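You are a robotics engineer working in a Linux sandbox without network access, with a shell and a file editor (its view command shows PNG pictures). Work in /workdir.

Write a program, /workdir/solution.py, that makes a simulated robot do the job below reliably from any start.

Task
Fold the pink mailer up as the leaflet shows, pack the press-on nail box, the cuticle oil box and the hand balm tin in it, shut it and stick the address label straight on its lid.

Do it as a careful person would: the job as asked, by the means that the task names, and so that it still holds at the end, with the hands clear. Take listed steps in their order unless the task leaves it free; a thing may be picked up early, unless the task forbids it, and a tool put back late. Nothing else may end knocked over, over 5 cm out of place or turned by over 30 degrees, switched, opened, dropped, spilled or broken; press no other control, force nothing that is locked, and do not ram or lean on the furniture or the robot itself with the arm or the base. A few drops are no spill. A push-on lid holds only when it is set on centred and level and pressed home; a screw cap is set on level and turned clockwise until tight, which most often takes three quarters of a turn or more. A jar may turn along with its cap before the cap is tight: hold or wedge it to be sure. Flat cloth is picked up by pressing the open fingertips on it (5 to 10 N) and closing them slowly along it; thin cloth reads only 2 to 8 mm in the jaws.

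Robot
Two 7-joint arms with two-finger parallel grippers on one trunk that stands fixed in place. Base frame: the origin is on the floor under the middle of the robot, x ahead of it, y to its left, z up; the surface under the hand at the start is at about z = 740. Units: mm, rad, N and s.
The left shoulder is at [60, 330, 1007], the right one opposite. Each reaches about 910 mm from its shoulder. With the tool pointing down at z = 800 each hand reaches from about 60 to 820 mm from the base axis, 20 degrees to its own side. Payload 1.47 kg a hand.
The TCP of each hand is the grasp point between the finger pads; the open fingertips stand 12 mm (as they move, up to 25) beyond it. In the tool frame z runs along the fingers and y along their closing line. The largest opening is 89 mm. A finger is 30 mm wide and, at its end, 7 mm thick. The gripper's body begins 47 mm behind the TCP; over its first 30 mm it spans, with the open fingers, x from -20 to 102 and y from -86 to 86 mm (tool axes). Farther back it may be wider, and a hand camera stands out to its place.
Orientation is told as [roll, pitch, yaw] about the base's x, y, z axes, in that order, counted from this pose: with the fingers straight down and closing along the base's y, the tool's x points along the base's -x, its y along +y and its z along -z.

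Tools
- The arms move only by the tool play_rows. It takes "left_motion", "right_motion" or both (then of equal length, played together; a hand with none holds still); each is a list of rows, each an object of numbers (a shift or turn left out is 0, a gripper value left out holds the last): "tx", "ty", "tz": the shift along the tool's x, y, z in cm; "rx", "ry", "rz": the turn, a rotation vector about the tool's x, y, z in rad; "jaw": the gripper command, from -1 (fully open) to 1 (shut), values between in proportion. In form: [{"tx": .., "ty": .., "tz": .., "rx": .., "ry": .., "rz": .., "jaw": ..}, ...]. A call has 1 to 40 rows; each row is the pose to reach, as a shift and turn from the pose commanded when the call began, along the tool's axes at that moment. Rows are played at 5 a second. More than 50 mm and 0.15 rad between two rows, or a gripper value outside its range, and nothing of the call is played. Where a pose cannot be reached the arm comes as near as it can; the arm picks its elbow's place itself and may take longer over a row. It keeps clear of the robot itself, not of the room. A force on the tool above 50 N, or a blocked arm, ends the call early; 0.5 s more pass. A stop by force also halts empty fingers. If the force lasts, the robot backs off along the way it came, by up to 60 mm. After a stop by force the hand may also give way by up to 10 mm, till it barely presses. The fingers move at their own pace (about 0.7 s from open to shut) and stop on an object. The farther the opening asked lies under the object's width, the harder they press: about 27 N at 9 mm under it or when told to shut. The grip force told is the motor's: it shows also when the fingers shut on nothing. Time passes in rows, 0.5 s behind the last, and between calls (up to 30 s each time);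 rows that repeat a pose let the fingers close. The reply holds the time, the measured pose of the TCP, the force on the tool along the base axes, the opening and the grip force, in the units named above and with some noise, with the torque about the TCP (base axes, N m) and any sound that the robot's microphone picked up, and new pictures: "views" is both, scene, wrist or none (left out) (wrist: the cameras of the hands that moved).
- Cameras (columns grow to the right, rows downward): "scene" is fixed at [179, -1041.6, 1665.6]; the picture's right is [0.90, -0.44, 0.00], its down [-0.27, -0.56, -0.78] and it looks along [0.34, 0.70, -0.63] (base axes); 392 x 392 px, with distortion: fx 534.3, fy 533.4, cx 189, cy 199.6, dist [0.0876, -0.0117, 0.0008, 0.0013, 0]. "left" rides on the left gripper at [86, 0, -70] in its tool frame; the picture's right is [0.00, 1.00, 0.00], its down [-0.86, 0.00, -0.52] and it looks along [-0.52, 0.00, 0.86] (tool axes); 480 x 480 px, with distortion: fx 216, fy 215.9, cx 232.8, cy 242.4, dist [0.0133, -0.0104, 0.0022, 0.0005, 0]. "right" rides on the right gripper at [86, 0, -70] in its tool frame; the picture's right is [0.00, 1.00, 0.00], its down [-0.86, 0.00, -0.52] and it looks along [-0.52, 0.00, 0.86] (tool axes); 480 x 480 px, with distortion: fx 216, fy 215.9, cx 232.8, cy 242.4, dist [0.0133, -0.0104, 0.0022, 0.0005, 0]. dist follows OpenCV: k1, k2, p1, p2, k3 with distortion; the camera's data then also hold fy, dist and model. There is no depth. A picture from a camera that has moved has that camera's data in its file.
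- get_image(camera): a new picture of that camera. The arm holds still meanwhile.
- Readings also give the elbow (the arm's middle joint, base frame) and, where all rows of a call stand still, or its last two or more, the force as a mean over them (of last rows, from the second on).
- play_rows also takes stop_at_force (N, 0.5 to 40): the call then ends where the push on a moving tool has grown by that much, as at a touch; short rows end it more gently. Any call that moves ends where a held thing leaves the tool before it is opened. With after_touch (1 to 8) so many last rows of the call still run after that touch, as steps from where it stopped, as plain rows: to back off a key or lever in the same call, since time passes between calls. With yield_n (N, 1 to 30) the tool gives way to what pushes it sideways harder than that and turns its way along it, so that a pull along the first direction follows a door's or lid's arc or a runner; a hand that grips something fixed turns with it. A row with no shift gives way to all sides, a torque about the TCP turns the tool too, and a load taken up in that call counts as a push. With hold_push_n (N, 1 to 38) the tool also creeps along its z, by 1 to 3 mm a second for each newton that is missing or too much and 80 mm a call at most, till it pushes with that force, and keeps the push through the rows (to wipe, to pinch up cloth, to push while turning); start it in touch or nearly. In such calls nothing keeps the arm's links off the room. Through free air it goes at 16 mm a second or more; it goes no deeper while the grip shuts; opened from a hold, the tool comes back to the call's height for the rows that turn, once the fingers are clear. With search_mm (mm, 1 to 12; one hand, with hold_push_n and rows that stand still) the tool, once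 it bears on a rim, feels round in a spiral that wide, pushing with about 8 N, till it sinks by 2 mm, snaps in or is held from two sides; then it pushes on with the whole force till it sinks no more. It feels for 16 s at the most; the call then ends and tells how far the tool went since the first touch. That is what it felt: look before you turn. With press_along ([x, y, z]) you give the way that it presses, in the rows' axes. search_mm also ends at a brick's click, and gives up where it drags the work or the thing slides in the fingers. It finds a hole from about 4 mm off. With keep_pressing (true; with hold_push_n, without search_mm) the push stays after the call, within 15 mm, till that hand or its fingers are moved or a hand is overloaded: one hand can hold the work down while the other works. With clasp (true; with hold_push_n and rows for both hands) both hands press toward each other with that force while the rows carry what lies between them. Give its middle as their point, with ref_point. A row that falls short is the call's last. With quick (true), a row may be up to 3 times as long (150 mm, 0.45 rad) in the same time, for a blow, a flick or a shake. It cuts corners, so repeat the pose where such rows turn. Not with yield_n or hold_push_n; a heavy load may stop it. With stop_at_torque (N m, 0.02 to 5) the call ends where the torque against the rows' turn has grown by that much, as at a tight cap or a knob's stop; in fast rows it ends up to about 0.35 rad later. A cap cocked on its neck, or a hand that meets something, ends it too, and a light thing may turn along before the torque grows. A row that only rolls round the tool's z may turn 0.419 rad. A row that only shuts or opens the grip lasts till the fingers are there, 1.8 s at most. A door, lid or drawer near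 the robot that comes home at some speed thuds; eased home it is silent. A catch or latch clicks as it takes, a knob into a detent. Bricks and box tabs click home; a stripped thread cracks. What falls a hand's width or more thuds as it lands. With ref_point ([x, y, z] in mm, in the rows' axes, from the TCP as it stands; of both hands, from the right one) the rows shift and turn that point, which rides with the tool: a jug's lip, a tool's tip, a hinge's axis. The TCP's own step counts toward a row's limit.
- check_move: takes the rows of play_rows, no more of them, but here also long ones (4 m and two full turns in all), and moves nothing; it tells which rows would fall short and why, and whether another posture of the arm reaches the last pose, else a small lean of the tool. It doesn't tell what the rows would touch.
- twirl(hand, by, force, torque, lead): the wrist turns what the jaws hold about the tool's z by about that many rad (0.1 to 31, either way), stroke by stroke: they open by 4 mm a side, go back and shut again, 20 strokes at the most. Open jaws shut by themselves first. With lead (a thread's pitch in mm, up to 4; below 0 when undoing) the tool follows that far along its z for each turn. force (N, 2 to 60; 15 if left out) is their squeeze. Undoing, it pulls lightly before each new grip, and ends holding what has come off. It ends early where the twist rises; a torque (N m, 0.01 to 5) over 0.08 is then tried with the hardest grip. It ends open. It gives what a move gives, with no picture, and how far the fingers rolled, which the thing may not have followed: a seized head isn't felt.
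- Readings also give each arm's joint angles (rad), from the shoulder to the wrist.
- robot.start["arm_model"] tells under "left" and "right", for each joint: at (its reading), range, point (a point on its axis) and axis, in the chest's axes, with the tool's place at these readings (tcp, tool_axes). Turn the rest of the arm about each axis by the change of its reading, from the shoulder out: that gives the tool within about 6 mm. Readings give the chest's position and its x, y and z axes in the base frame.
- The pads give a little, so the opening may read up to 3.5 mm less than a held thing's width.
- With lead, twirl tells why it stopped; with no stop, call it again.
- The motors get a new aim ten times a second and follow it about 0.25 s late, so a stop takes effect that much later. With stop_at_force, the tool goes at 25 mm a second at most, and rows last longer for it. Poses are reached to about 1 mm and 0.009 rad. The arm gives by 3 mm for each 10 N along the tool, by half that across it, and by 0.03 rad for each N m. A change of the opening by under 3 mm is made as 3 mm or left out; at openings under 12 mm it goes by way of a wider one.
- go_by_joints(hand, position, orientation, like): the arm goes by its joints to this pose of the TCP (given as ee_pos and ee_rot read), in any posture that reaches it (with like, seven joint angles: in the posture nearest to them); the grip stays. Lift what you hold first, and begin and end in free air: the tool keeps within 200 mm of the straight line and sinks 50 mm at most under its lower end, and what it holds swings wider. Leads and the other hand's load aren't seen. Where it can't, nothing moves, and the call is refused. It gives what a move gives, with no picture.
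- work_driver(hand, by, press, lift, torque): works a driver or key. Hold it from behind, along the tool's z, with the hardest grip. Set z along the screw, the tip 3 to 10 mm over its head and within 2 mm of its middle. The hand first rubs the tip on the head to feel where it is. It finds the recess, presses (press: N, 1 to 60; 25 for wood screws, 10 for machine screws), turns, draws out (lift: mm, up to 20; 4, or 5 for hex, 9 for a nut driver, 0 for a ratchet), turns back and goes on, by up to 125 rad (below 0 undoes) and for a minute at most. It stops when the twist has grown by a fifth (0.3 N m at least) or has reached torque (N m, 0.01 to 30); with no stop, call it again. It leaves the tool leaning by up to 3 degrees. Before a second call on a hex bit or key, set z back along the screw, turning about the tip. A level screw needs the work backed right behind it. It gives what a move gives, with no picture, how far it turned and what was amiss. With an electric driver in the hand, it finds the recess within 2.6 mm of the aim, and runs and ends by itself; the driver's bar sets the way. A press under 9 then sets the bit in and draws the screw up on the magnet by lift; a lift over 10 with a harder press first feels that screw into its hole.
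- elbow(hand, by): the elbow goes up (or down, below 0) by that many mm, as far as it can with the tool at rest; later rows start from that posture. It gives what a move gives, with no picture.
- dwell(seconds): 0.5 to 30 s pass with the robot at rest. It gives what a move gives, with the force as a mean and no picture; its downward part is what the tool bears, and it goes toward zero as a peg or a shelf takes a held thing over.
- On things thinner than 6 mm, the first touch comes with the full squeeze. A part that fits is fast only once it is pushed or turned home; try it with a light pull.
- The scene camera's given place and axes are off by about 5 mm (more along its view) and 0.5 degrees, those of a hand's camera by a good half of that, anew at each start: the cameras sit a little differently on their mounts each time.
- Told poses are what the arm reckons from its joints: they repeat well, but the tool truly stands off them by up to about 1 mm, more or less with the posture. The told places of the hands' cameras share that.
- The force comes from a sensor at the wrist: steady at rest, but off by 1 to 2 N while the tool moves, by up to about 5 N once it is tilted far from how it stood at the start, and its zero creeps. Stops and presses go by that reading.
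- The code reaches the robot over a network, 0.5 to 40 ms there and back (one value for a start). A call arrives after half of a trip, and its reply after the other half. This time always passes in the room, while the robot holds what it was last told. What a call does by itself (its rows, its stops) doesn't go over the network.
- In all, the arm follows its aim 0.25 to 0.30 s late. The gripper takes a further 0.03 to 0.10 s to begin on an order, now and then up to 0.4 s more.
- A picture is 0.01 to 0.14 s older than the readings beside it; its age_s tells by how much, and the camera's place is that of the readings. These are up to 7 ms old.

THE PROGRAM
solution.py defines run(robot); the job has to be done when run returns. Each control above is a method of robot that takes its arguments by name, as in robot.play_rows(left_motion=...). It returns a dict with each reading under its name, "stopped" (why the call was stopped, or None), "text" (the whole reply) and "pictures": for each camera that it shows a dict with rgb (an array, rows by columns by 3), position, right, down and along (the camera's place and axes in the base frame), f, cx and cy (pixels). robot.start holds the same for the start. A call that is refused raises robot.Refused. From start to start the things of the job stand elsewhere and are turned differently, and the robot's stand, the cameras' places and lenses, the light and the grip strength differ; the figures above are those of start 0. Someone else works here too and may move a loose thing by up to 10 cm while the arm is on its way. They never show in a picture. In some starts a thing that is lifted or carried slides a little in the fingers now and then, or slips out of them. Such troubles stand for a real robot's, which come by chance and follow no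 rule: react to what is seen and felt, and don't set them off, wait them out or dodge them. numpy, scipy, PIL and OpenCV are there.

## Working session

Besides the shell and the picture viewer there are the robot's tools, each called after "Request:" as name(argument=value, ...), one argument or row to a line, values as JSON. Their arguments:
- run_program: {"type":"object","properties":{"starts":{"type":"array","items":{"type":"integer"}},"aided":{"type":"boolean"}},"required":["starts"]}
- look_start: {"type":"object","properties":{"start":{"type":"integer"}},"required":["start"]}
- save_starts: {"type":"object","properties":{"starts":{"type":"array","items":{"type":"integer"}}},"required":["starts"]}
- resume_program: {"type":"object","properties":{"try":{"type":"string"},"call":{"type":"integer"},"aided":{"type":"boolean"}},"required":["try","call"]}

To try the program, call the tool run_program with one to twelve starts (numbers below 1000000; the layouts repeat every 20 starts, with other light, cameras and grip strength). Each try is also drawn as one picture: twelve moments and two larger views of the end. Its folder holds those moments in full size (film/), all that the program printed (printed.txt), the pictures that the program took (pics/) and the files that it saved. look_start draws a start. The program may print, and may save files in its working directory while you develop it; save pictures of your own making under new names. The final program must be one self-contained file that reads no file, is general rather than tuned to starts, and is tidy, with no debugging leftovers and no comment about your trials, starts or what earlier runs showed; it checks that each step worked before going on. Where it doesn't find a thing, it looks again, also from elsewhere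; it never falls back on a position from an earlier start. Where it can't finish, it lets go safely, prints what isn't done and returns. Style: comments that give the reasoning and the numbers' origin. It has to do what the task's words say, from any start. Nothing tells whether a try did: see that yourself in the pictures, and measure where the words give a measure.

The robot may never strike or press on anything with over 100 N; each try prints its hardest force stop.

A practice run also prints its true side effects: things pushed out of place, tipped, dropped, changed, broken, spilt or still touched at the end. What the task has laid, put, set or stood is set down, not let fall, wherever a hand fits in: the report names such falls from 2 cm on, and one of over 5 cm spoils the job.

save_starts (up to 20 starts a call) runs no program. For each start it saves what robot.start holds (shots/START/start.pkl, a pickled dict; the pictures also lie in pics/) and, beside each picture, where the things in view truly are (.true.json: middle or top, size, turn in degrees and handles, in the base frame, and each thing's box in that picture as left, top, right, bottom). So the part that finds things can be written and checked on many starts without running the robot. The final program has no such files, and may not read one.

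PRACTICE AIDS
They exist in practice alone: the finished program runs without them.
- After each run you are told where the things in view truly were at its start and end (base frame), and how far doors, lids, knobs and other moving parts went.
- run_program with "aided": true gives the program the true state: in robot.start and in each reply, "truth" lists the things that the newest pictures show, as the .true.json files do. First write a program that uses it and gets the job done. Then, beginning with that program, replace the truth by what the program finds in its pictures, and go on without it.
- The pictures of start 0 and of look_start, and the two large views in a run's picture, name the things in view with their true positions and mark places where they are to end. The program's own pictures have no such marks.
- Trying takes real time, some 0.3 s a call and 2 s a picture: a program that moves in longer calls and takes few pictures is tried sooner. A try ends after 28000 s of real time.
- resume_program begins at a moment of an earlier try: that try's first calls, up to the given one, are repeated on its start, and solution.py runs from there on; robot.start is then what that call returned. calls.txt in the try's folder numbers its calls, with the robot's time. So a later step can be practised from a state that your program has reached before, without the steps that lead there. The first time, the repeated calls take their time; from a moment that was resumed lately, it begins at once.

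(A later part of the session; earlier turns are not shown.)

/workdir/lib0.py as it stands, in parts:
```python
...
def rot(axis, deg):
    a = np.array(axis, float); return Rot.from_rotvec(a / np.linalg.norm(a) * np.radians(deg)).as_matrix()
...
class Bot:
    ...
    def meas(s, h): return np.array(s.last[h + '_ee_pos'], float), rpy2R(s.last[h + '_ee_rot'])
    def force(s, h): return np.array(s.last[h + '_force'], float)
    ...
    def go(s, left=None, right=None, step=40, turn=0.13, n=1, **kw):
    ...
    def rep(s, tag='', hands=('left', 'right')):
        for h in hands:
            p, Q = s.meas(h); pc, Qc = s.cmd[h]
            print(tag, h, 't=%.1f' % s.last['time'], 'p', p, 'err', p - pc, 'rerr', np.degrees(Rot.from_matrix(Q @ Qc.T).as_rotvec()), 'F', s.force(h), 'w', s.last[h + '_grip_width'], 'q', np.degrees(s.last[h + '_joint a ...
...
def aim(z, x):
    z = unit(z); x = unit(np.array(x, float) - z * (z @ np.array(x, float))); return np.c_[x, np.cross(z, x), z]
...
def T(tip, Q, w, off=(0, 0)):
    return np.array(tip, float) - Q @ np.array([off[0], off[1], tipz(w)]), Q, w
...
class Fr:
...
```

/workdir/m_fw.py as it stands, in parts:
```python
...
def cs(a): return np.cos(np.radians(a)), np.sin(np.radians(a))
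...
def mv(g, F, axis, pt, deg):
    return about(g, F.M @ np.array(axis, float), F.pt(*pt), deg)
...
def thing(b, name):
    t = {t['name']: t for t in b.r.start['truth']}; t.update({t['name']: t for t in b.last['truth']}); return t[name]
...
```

View /workdir/v/a.png

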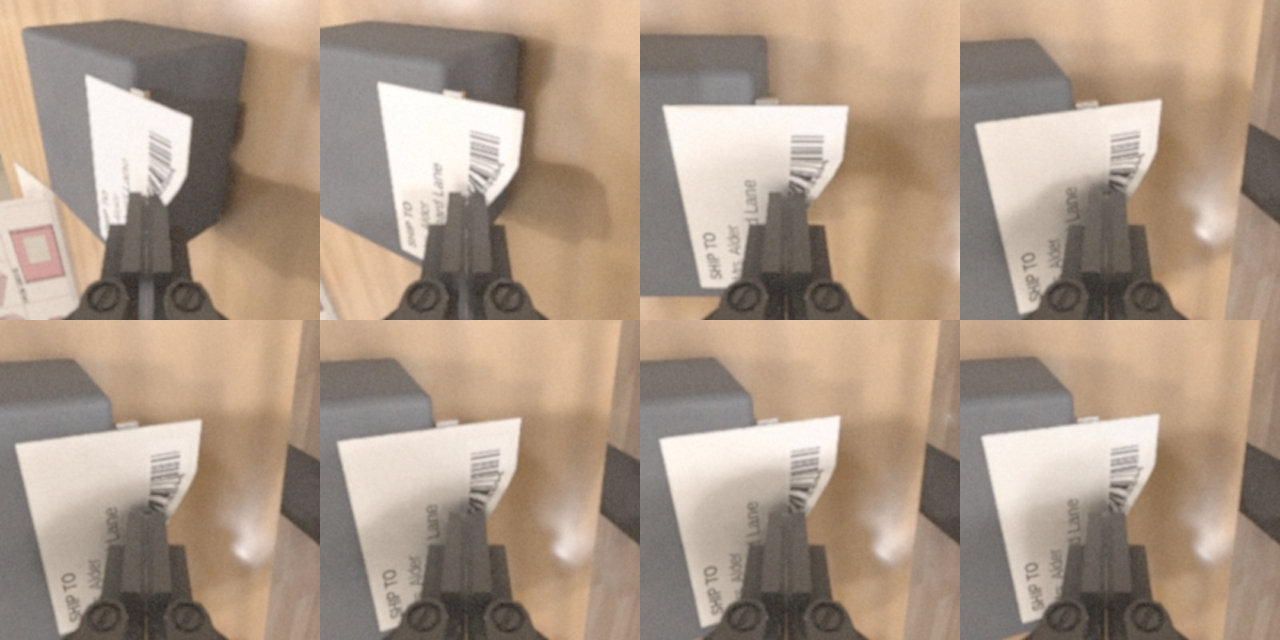

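```bash
cd /workdir; cat > m_exp.py <<'EOF'
def lab(b, tag=''):
    t = thing(b, 'address label'); f = thing(b, 'label feeder'); print(tag, t['centre'], t['yaw'], t['tilt'], t['foot_top_z'], f['centre'], f['tilt'], b.force('right'), b.meas('right')[0] - b.cmd['right'][0], b.last['right_grip_width'])
def run(robot):
    b = Bot(robot)
    t = thing(b, 'address label'); L = Fr([532, -436, 815.3], rot(Z, -99))
    def G(e, w=0, d=5, hv=-10.7):
        z = np.array([0, cs(e)[0], -cs(e)[1]]); return L(T(np.array([0, hv, 0]) - z * d, aim(z, X), 0))[:2] + (w,)
    b.go(right=G(30, 20)); b.rep('', ['right']); b.go(right=G(30), n=5, views='wrist'); lab(b, 'shut')
    for k in (2, 4, 6, 8, 12, 16, 24):
        b.go(right=G(30, 0, 5, -10.7 - k), n=2, views='wrist'); lab(b, k)
EOF
cat lib0.py m_fw.py m_exp.py > solution.py
```

```text
(no output)
```

Request:
resume_program(
  try="045_start0",
  call=208,
  aided=true,
)

```text
start 0: the program ran to its end; ended at 483 s after 9 calls; force stops 0; side effects: no label is still touched; picture: runs/047_start0/film.png
truly, at the start (base frame, mm): pink mailer middle [543.0, -113.0, 741.0], turned -74.0 degrees; press-on nail box middle [511.0, 213.0, 748.0], turned -100.0 degrees; pink mailer inside top [546.0, -112.0, 743.0], turned -74.0 degrees; cuticle oil box middle [623.0, 210.0, 750.0], turned 48.0 degrees; hand balm tin middle [696.0, 126.0, 749.0], turned -86.0 degrees; address label middle [532.0, -436.0, 815.0], turned -99.0 degrees; pink mailer right outer wall middle [579.0, -236.0, 741.0], turned to -0.0 degrees (shut 90.0, open 0.0); pink mailer right front ear middle [493.0, -254.0, 741.0], turned to -0.0 degrees (shut 90.0, open 0.0); pink mailer right wall top middle [588.0, -267.0, 741.0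], turned to 0.0 degrees (shut 90.0, open 0.0); pink mailer right inner wall middle [597.0, -298.0, 741.0], turned to 0.0 degrees (shut 90.0, open 0.0); pink mailer right back ear middle [660.0, -205.0, 741.0], turned to 0.0 degrees (shut 90.0, open 0.0); pink mailer front wall middle [458.0, -138.0, 741.0], turned to 0.0 degrees (shut 90.0, open 0.0); label feeder middle [583.0, -443.0, 777.0], turned -99.0 degrees; pink mailer back wall middle [628.0, -88.0, 741.0], turned to -0.0 degrees (shut 90.0, open 0.0); pink mailer left inner wall middle [488.0, 72.0, 741.0], turned to 0.0 degrees (shut 90.0, open 0.0); pink mailer left wall top middle [497.0, 41.0, 741.0], turned to 0.0 degrees (shut 90.0, open 0.0)
truly, at the end (base frame, mm): address label middle [513.0, -433.0, 821.0], turned -99.0 degrees; label feeder middle [563.0, -440.0, 777.0], turned -99.0 degrees; pink mailer right wall top middle [461.0, -89.0, 801.0], turned to 81.0 degrees (shut 90.0, open 0.0); pink mailer right outer wall middle [461.0, -92.0, 771.0], turned to 89.6 degrees (shut 90.0, open 0.0); pink mailer right lid wing middle [460.0, -81.0, 778.0], turned to 88.9 degrees (shut 90.0, open 0.0); pink mailer lid middle [455.0, 6.0, 800.0], turned to 89.1 degrees (shut 90.0, open 0.0)
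truly, parts that move: pink mailer right outer wall turns from 90 (shut) to 0 (open) degrees: -0 at the start, -0 to 89.6 on the way, 89.6 at the end; pink mailer right front ear turns from 90 (shut) to 0 (open) degrees: -0 at the start, -0 to -0 on the way, -0 at the end; pink mailer right wall top turns from 90 (shut) to 0 (open) degrees: 0 at the start, 0 to 81 on the way, 81 at the end; pink mailer right inner wall turns from 90 (shut) to 0 (open) degrees: 0 at the start, 0 to 0 on the way, 0 at the end; pink mailer right back ear turns from 90 (shut) to 0 (open) degrees: 0 at the start, 0 to 0 on the way, 0 at the end; pink mailer front wall turns from 90 (shut) to 0 (open) degrees: 0 at the start, 0 to 0 on the way, 0 at the end; pink mailer back wall turns from 90 (shut) to 0 (open) degrees: -0 at the start, -0 to -0 on the way, -0 at the end; pink mailer left inner wall turns from 90 (shut) to 0 (open) degrees: 0 at the start, 0 to 0 on the way, 0 at the end
 right t=474.8 p [ 496.6 -430.6  829.9] err [ 0.4 -0.3 -0.1] rerr [0.  0.2 0. ] F [ 0.1 -0.2  0. ] w 19.5 q [  99.   -4. -114.  154.  173.   35.  -91.]
shut [532.0, -436.0, 821.0] -99.0 0 [815.0, 826.0] [582.0, -443.0, 777.0] 0 [ 0.9 -0.3  2.7] [ 0.5 -0.3  0.4] 0.3
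2 [532.0, -436.0, 821.0] -99.0 0 [815.0, 826.0] [582.0, -443.0, 777.0] 0 [ 5.2 -0.2  1.2] [ 2.4 -0.7  0.3] 0.3
4 [532.0, -436.0, 821.0] -99.0 0 [815.0, 826.0] [582.0, -443.0, 777.0] 0 [10.5 -2.1  0.2] [ 4.3 -1.   0.3] 0.3
6 [531.0, -436.0, 821.0] -99.0 0 [815.0, 826.0] [581.0, -443.0, 777.0] 0 [12.7 -2.2  0.2] [ 5.4 -1.4  0.3] 0.3
8 [529.0, -435.0, 821.0] -99.0 0 [815.0, 826.0] [579.0, -443.0, 777.0] 0 [12.  -1.5  0.4] [ 4.9 -1.2  0.3] 0.3
12 [524.0, -434.0, 821.0] -99.0 0 [815.0, 826.0] [574.0, -442.0, 777.0] 0 [ 9.7 -2.   0.5] [ 3.7 -0.8  0.4] 0.3
16 [520.0, -434.0, 821.0] -99.0 0 [815.0, 826.0] [571.0, -442.0, 777.0] 0 [ 8.4 -0.9  0.3] [ 4.2 -1.2  0.7] 0.3
24 [513.0, -433.0, 821.0] -99.0 0 [815.0, 826.0] [563.0, -440.0, 777.0] 0 [10.3 -1.9  0.2] [ 4.2 -1.1  0.8] 0.3
```

```bash
cd /workdir; cat > m_exp.py <<'EOF'
def lab(b, tag=''):
    t = thing(b, 'address label'); f = thing(b, 'label feeder'); print(tag, t['centre'], t['yaw'], t['tilt'], t['foot_top_z'], f['centre'], f['tilt'], b.force('right'), b.meas('right')[0] - b.cmd['right'][0], b.last['right_grip_width'])
def run(robot):
    b = Bot(robot)
    t = thing(b, 'address label'); L = Fr([532, -436, 815.3], rot(Z, -99))
    def G(e, w=0, d=5, hv=-10.7, u=42, dz=0):
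        z = np.array([0, cs(e)[0], -cs(e)[1]]); return L(T(np.array([u, hv, dz]) - z * d, aim(z, X), 0))[:2] + (w,)
    b.go(right=G(30, 20, u=0)); b.go(right=G(30, 20)); b.go(right=G(30), n=5, views='wrist'); lab(b, 'shut')
    for k in (2, 4, 6, 9, 12, 16, 24):
        b.go(right=G(30, dz=k), n=2, views='wrist'); lab(b, k)
EOF
cat lib0.py m_fw.py m_exp.py > solution.py
```

```text
(no output)
```

Request:
resume_program(
  try="045_start0",
  call=208,
  aided=true,
)

```text
start 0: the program ran to its end; ended at 485 s after 10 calls; force stops 0; side effects: no label is still touched; picture: runs/048_start0/film.png
truly, at the start (base frame, mm): pink mailer middle [543.0, -113.0, 741.0], turned -74.0 degrees; press-on nail box middle [511.0, 213.0, 748.0], turned -100.0 degrees; pink mailer inside top [546.0, -112.0, 743.0], turned -74.0 degrees; cuticle oil box middle [623.0, 210.0, 750.0], turned 48.0 degrees; hand balm tin middle [696.0, 126.0, 749.0], turned -86.0 degrees; address label middle [532.0, -436.0, 815.0], turned -99.0 degrees; pink mailer right outer wall middle [579.0, -236.0, 741.0], turned to -0.0 degrees (shut 90.0, open 0.0); pink mailer right front ear middle [493.0, -254.0, 741.0], turned to -0.0 degrees (shut 90.0, open 0.0); pink mailer right wall top middle [588.0, -267.0, 741.0], turned to 0.0 degrees (shut 90.0, open 0.0); pink mailer right inner wall middle [597.0, -298.0, 741.0], turned to 0.0 degrees (shut 90.0, open 0.0); pink mailer right back ear middle [660.0, -205.0, 741.0], turned to 0.0 degrees (shut 90.0, open 0.0); pink mailer front wall middle [458.0, -138.0, 741.0], turned to 0.0 degrees (shut 90.0, open 0.0); label feeder middle [583.0, -443.0, 777.0], turned -99.0 degrees; pink mailer back wall middle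 [628.0, -88.0, 741.0], turned to -0.0 degrees (shut 90.0, open 0.0); pink mailer left inner wall middle [488.0, 72.0, 741.0], turned to 0.0 degrees (shut 90.0, open 0.0); pink mailer left wall top middle [497.0, 41.0, 741.0], turned to 0.0 degrees (shut 90.0, open 0.0)
truly, at the end (base frame, mm): address label middle [532.0, -435.0, 832.0], turned -98.0 degrees; label feeder middle [582.0, -443.0, 777.0], turned -99.0 degrees; pink mailer right wall top middle [461.0, -89.0, 801.0], turned to 81.0 degrees (shut 90.0, open 0.0); pink mailer right outer wall middle [461.0, -92.0, 771.0], turned to 89.6 degrees (shut 90.0, open 0.0); pink mailer right lid wing middle [460.0, -81.0, 778.0], turned to 88.9 degrees (shut 90.0, open 0.0); pink mailer lid middle [455.0, 6.0, 800.0], turned to 89.1 degrees (shut 90.0, open 0.0)
truly, parts that move: pink mailer right outer wall turns from 90 (shut) to 0 (open) degrees: -0 at the start, -0 to 89.6 on the way, 89.6 at the end; pink mailer right front ear turns from 90 (shut) to 0 (open) degrees: -0 at the start, -0 to -0 on the way, -0 at the end; pink mailer right wall top turns from 90 (shut) to 0 (open) degrees: 0 at the start, 0 to 81 on the way, 81 at the end; pink mailer right inner wall turns from 90 (shut) to 0 (open) degrees: 0 at the start, 0 to 0 on the way, 0 at the end; pink mailer right back ear turns from 90 (shut) to 0 (open) degrees: 0 at the start, 0 to 0 on the way, 0 at the end; pink mailer front wall turns from 90 (shut) to 0 (open) degrees: 0 at the start, 0 to 0 on the way, 0 at the end; pink mailer back wall turns from 90 (shut) to 0 (open) degrees: -0 at the start, -0 to -0 on the way, -0 at the end; pink mailer left inner wall turns from 90 (shut) to 0 (open) degrees: 0 at the start, 0 to 0 on the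 way, 0 at the end
shut [533.0, -436.0, 821.0] -99.0 0 [815.0, 826.0] [583.0, -443.0, 777.0] 0 [-4.9  0.9  7.3] [-0.8 -0.4  0.9] 0.3
2 [533.0, -436.0, 821.0] -99.0 0 [815.0, 827.0] [583.0, -443.0, 777.0] 0 [-2.4  0.4  2.7] [-0.7 -0.5 -0.9] 0.3
4 [534.0, -436.0, 821.0] -99.0 0 [815.0, 827.0] [583.0, -443.0, 777.0] 0 [-0.4  0.7 -5.5] [-0.5 -0.2 -2.2] 0.3
6 [534.0, -436.0, 822.0] -99.0 1 [816.0, 829.0] [583.0, -444.0, 778.0] 1 [  1.5   0.1 -10.6] [ 0.4 -0.6 -2.5] 0.3
9 [536.0, -435.0, 825.0] -99.0 2 [818.0, 832.0] [584.0, -443.0, 780.0] 2 [  5.    1.  -12.6] [ 1.5  0.1 -2.3] 0.3
12 [535.0, -436.0, 826.0] -99.0 16 [815.0, 837.0] [582.0, -443.0, 777.0] 0 [ 0.3 -0.2  0.2] [ 0.9 -0.7  0.5] 0.3
16 [534.0, -436.0, 828.0] -99.0 21 [815.0, 841.0] [582.0, -443.0, 777.0] 0 [ 0.3 -0.3  0.3] [ 0.3 -0.6 -0.4] 0.3
24 [532.0, -435.0, 832.0] -98.0 30 [815.0, 849.0] [582.0, -443.0, 777.0] 0 [ 0.  -0.2  0.6] [ 0.5 -0.4 -0.1] 0.3
```

```bash
cd /workdir; cat > zoom.py <<'EOF'
import cv2,numpy as np,glob,sys
run=sorted(glob.glob('/workdir/runs/*'))[-1]; cam=sys.argv[1]; n=int(sys.argv[2]); x0,y0,sz=map(int,sys.argv[3:6])
fs=sorted(glob.glob(run+'/pics/*%s.png'%cam))[-n:]
def crop(f): 
    im=cv2.imread(f)[y0:y0+sz,x0:x0+sz]; im=(255*(im/255.)**0.8).astype(np.uint8); return cv2.resize(im,(300,300),interpolation=cv2.INTER_CUBIC)
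a=[crop(f) for f in fs]
while len(a)%4: a.append(a[0]*0)
cv2.imwrite('/workdir/v/a.png',np.vstack([np.hstack(a[i:i+4]) for i in range(0,len(a),4)]))
EOF
python3 zoom.py right 8 130 170 220
```

```text
(no output)
```

View /workdir/v/a.png

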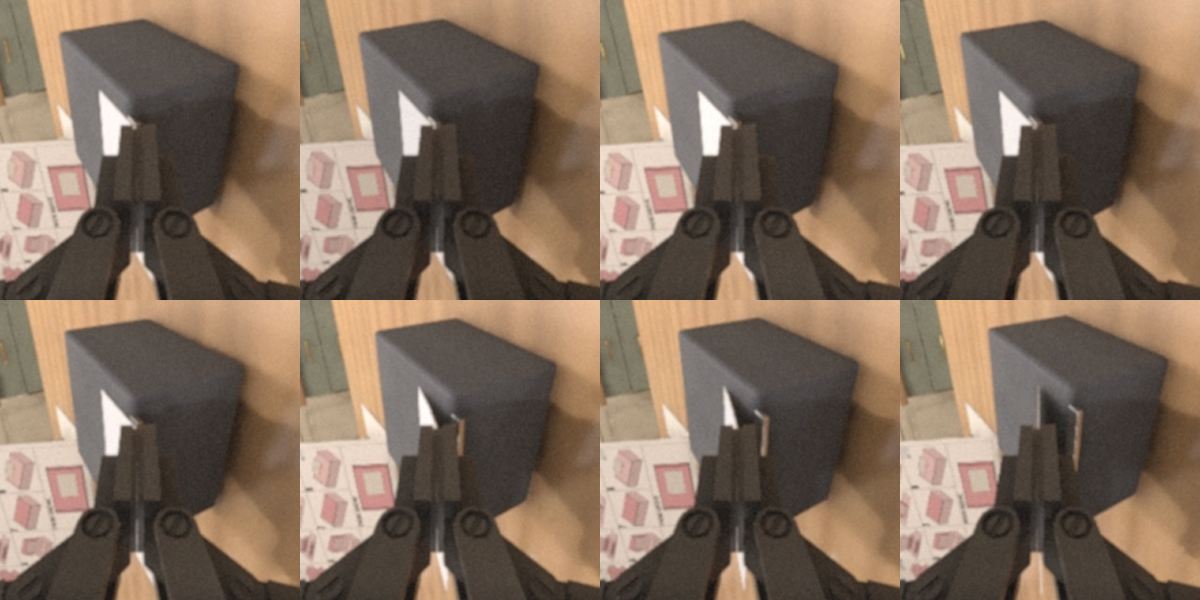

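```bash
cd /workdir
cat > m_exp.py <<'EOF'
def lab(b, tag=''):
    t = thing(b, 'address label'); f = thing(b, 'label feeder'); print(tag, t['centre'], t['yaw'], t['tilt'], t['foot_top_z'], f['centre'], f['tilt'], b.force('right'), b.last['right_ft_torque'])
def run(robot):
    b = Bot(robot)
    t = thing(b, 'address label'); L = Fr([532, -436, 815.3], rot(Z, -99))
    def G(e, w=0, d=5, hv=-10.7, u=42, dz=0):
        z = np.array([0, cs(e)[0], -cs(e)[1]]); return L(T(np.array([u, hv, dz]) - z * d, aim(z, X), 0))[:2] + (w,)
    g = G(30, dz=2.5); b.go(right=g); lab(b)
    for k in (3, 6, 9, 12, 16, 20, 25, 30):
        b.go(right=mv(g, L, -Y, (24, 0, 0), k), n=2, views='wrist'); lab(b, k)
EOF
cat lib0.py m_fw.py m_exp.py > solution.py
```

```text
(no output)
```

Request:
resume_program(
  try="048_start0",
  call=211,
  aided=true,
)

```text
start 0: the program ran to its end; ended at 486 s after 9 calls; force stops 0; side effects: no label is still touched; picture: runs/049_start0/film.png
truly, at the start (base frame, mm): pink mailer middle [543.0, -113.0, 741.0], turned -74.0 degrees; press-on nail box middle [511.0, 213.0, 748.0], turned -100.0 degrees; pink mailer inside top [546.0, -112.0, 743.0], turned -74.0 degrees; cuticle oil box middle [623.0, 210.0, 750.0], turned 48.0 degrees; hand balm tin middle [696.0, 126.0, 749.0], turned -86.0 degrees; address label middle [532.0, -436.0, 815.0], turned -99.0 degrees; pink mailer right outer wall middle [579.0, -236.0, 741.0], turned to -0.0 degrees (shut 90.0, open 0.0); pink mailer right front ear middle [493.0, -254.0, 741.0], turned to -0.0 degrees (shut 90.0, open 0.0); pink mailer right wall top middle [588.0, -267.0, 741.0], turned to 0.0 degrees (shut 90.0, open 0.0); pink mailer right inner wall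 middle [597.0, -298.0, 741.0], turned to 0.0 degrees (shut 90.0, open 0.0); pink mailer right back ear middle [660.0, -205.0, 741.0], turned to 0.0 degrees (shut 90.0, open 0.0); pink mailer front wall middle [458.0, -138.0, 741.0], turned to 0.0 degrees (shut 90.0, open 0.0); label feeder middle [583.0, -443.0, 777.0], turned -99.0 degrees; pink mailer back wall middle [628.0, -88.0, 741.0], turned to -0.0 degrees (shut 90.0, open 0.0); pink mailer left inner wall middle [488.0, 72.0, 741.0], turned to 0.0 degrees (shut 90.0, open 0.0); pink mailer left wall top middle [497.0, 41.0, 741.0], turned to 0.0 degrees (shut 90.0, open 0.0)
truly, at the end (base frame, mm): address label middle [534.0, -435.0, 825.0], turned -99.0 degrees; label feeder middle [583.0, -443.0, 777.0], turned -99.0 degrees; pink mailer right wall top middle [461.0, -89.0, 801.0], turned to 81.0 degrees (shut 90.0, open 0.0); pink mailer right outer wall middle [461.0, -92.0, 771.0], turned to 89.6 degrees (shut 90.0, open 0.0); pink mailer right lid wing middle [460.0, -81.0, 778.0], turned to 88.9 degrees (shut 90.0, open 0.0); pink mailer lid middle [455.0, 6.0, 800.0], turned to 89.1 degrees (shut 90.0, open 0.0)
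truly, parts that move: pink mailer right outer wall turns from 90 (shut) to 0 (open) degrees: -0 at the start, -0 to 89.6 on the way, 89.6 at the end; pink mailer right front ear turns from 90 (shut) to 0 (open) degrees: -0 at the start, -0 to -0 on the way, -0 at the end; pink mailer right wall top turns from 90 (shut) to 0 (open) degrees: 0 at the start, 0 to 81 on the way, 81 at the end; pink mailer right inner wall turns from 90 (shut) to 0 (open) degrees: 0 at the start, 0 to 0 on the way, 0 at the end; pink mailer right back ear turns from 90 (shut) to 0 (open) degrees: 0 at the start, 0 to 0 on the way, 0 at the end; pink mailer front wall turns from 90 (shut) to 0 (open) degrees: 0 at the start, 0 to 0 on the way, 0 at the end; pink mailer back wall turns from 90 (shut) to 0 (open) degrees: -0 at the start, -0 to -0 on the way, -0 at the end; pink mailer left inner wall turns from 90 (shut) to 0 (open) degrees: 0 at the start, 0 to 0 on the way, 0 at the end
 [533.0, -436.0, 821.0] -99.0 0 [815.0, 827.0] [583.0, -443.0, 777.0] 0 [-3.7 -0.9  3.7] [0.09, 0.0, 0.15]
3 [534.0, -436.0, 822.0] -99.0 0 [815.0, 828.0] [583.0, -443.0, 777.0] 0 [-3.4 -1.   2.9] [0.09, 0.04, 0.14]
6 [534.0, -436.0, 822.0] -99.0 0 [815.0, 830.0] [583.0, -443.0, 777.0] 0 [-5.9  0.3  6.3] [0.16, -0.06, 0.12]
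9 [534.0, -436.0, 823.0] -99.0 0 [815.0, 831.0] [583.0, -443.0, 777.0] 0 [-5.3  0.1  5.9] [0.15, -0.06, 0.07]
12 [534.0, -436.0, 824.0] -99.0 0 [815.0, 832.0] [583.0, -443.0, 777.0] 0 [-1.8  1.6  4.3] [0.16, -0.12, -0.15]
   ! right hand out of reach, approached as far as the arm can: row 2 (row 2: joint 3, 5 at its end (1 is at the shoulder); short by 1.0 mm and 0.052 rad)
16 [534.0, -435.0, 824.0] -99.0 0 [815.0, 833.0] [583.0, -443.0, 777.0] 0 [-4.7 -2.1  4.6] [0.07, -0.09, -0.26]
   ! right hand out of reach, approached as far as the arm can: row 1 (row 1: joint 3, 5 at its end (1 is at the shoulder); short by 2.0 mm and 0.052 rad)
20 [534.0, -435.0, 824.0] -99.0 0 [815.0, 834.0] [583.0, -443.0, 777.0] 0 [-3.6 -3.3  5. ] [0.06, -0.1, -0.18]
   ! right hand out of reach, approached as far as the arm can: row 1 (row 1: joint 3, 5 at its end (1 is at the shoulder); short by 3.0 mm and 0.087 rad)
25 [534.0, -435.0, 824.0] -99.0 0 [815.0, 834.0] [583.0, -443.0, 777.0] 0 [-2.8 -1.6  4.9] [0.06, -0.09, -0.17]
   ! right hand out of reach, approached as far as the arm can: row 1 (row 1: joint 3, 5 at its end (1 is at the shoulder); short by 3.0 mm and 0.087 rad)
30 [534.0, -435.0, 825.0] -99.0 0 [815.0, 834.0] [583.0, -443.0, 777.0] 0 [-1.5 -2.2  3.9] [0.03, -0.14, -0.26]
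```

```bash
cd /workdir; ls; wc -l *.py
```

```text
cam.py
dev.py
edges.json
edges.py
geo.py
kin.py
lib0.py
m_exp.py
m_exp_full.py
m_fw.py
m_survey.py
mont.py
pics
pr.sh
runs
shots
side2d.py
solution.py
start0
truth.py
v
zoom.py
   30 cam.py
    5 dev.py
   12 edges.py
   88 geo.py
   34 kin.py
  130 lib0.py
   10 m_exp.py
   27 m_exp_full.py
  169 m_fw.py
   21 m_survey.py
   13 mont.py
   23 side2d.py
  309 solution.py
    7 truth.py
    8 zoom.py
  886 total
```

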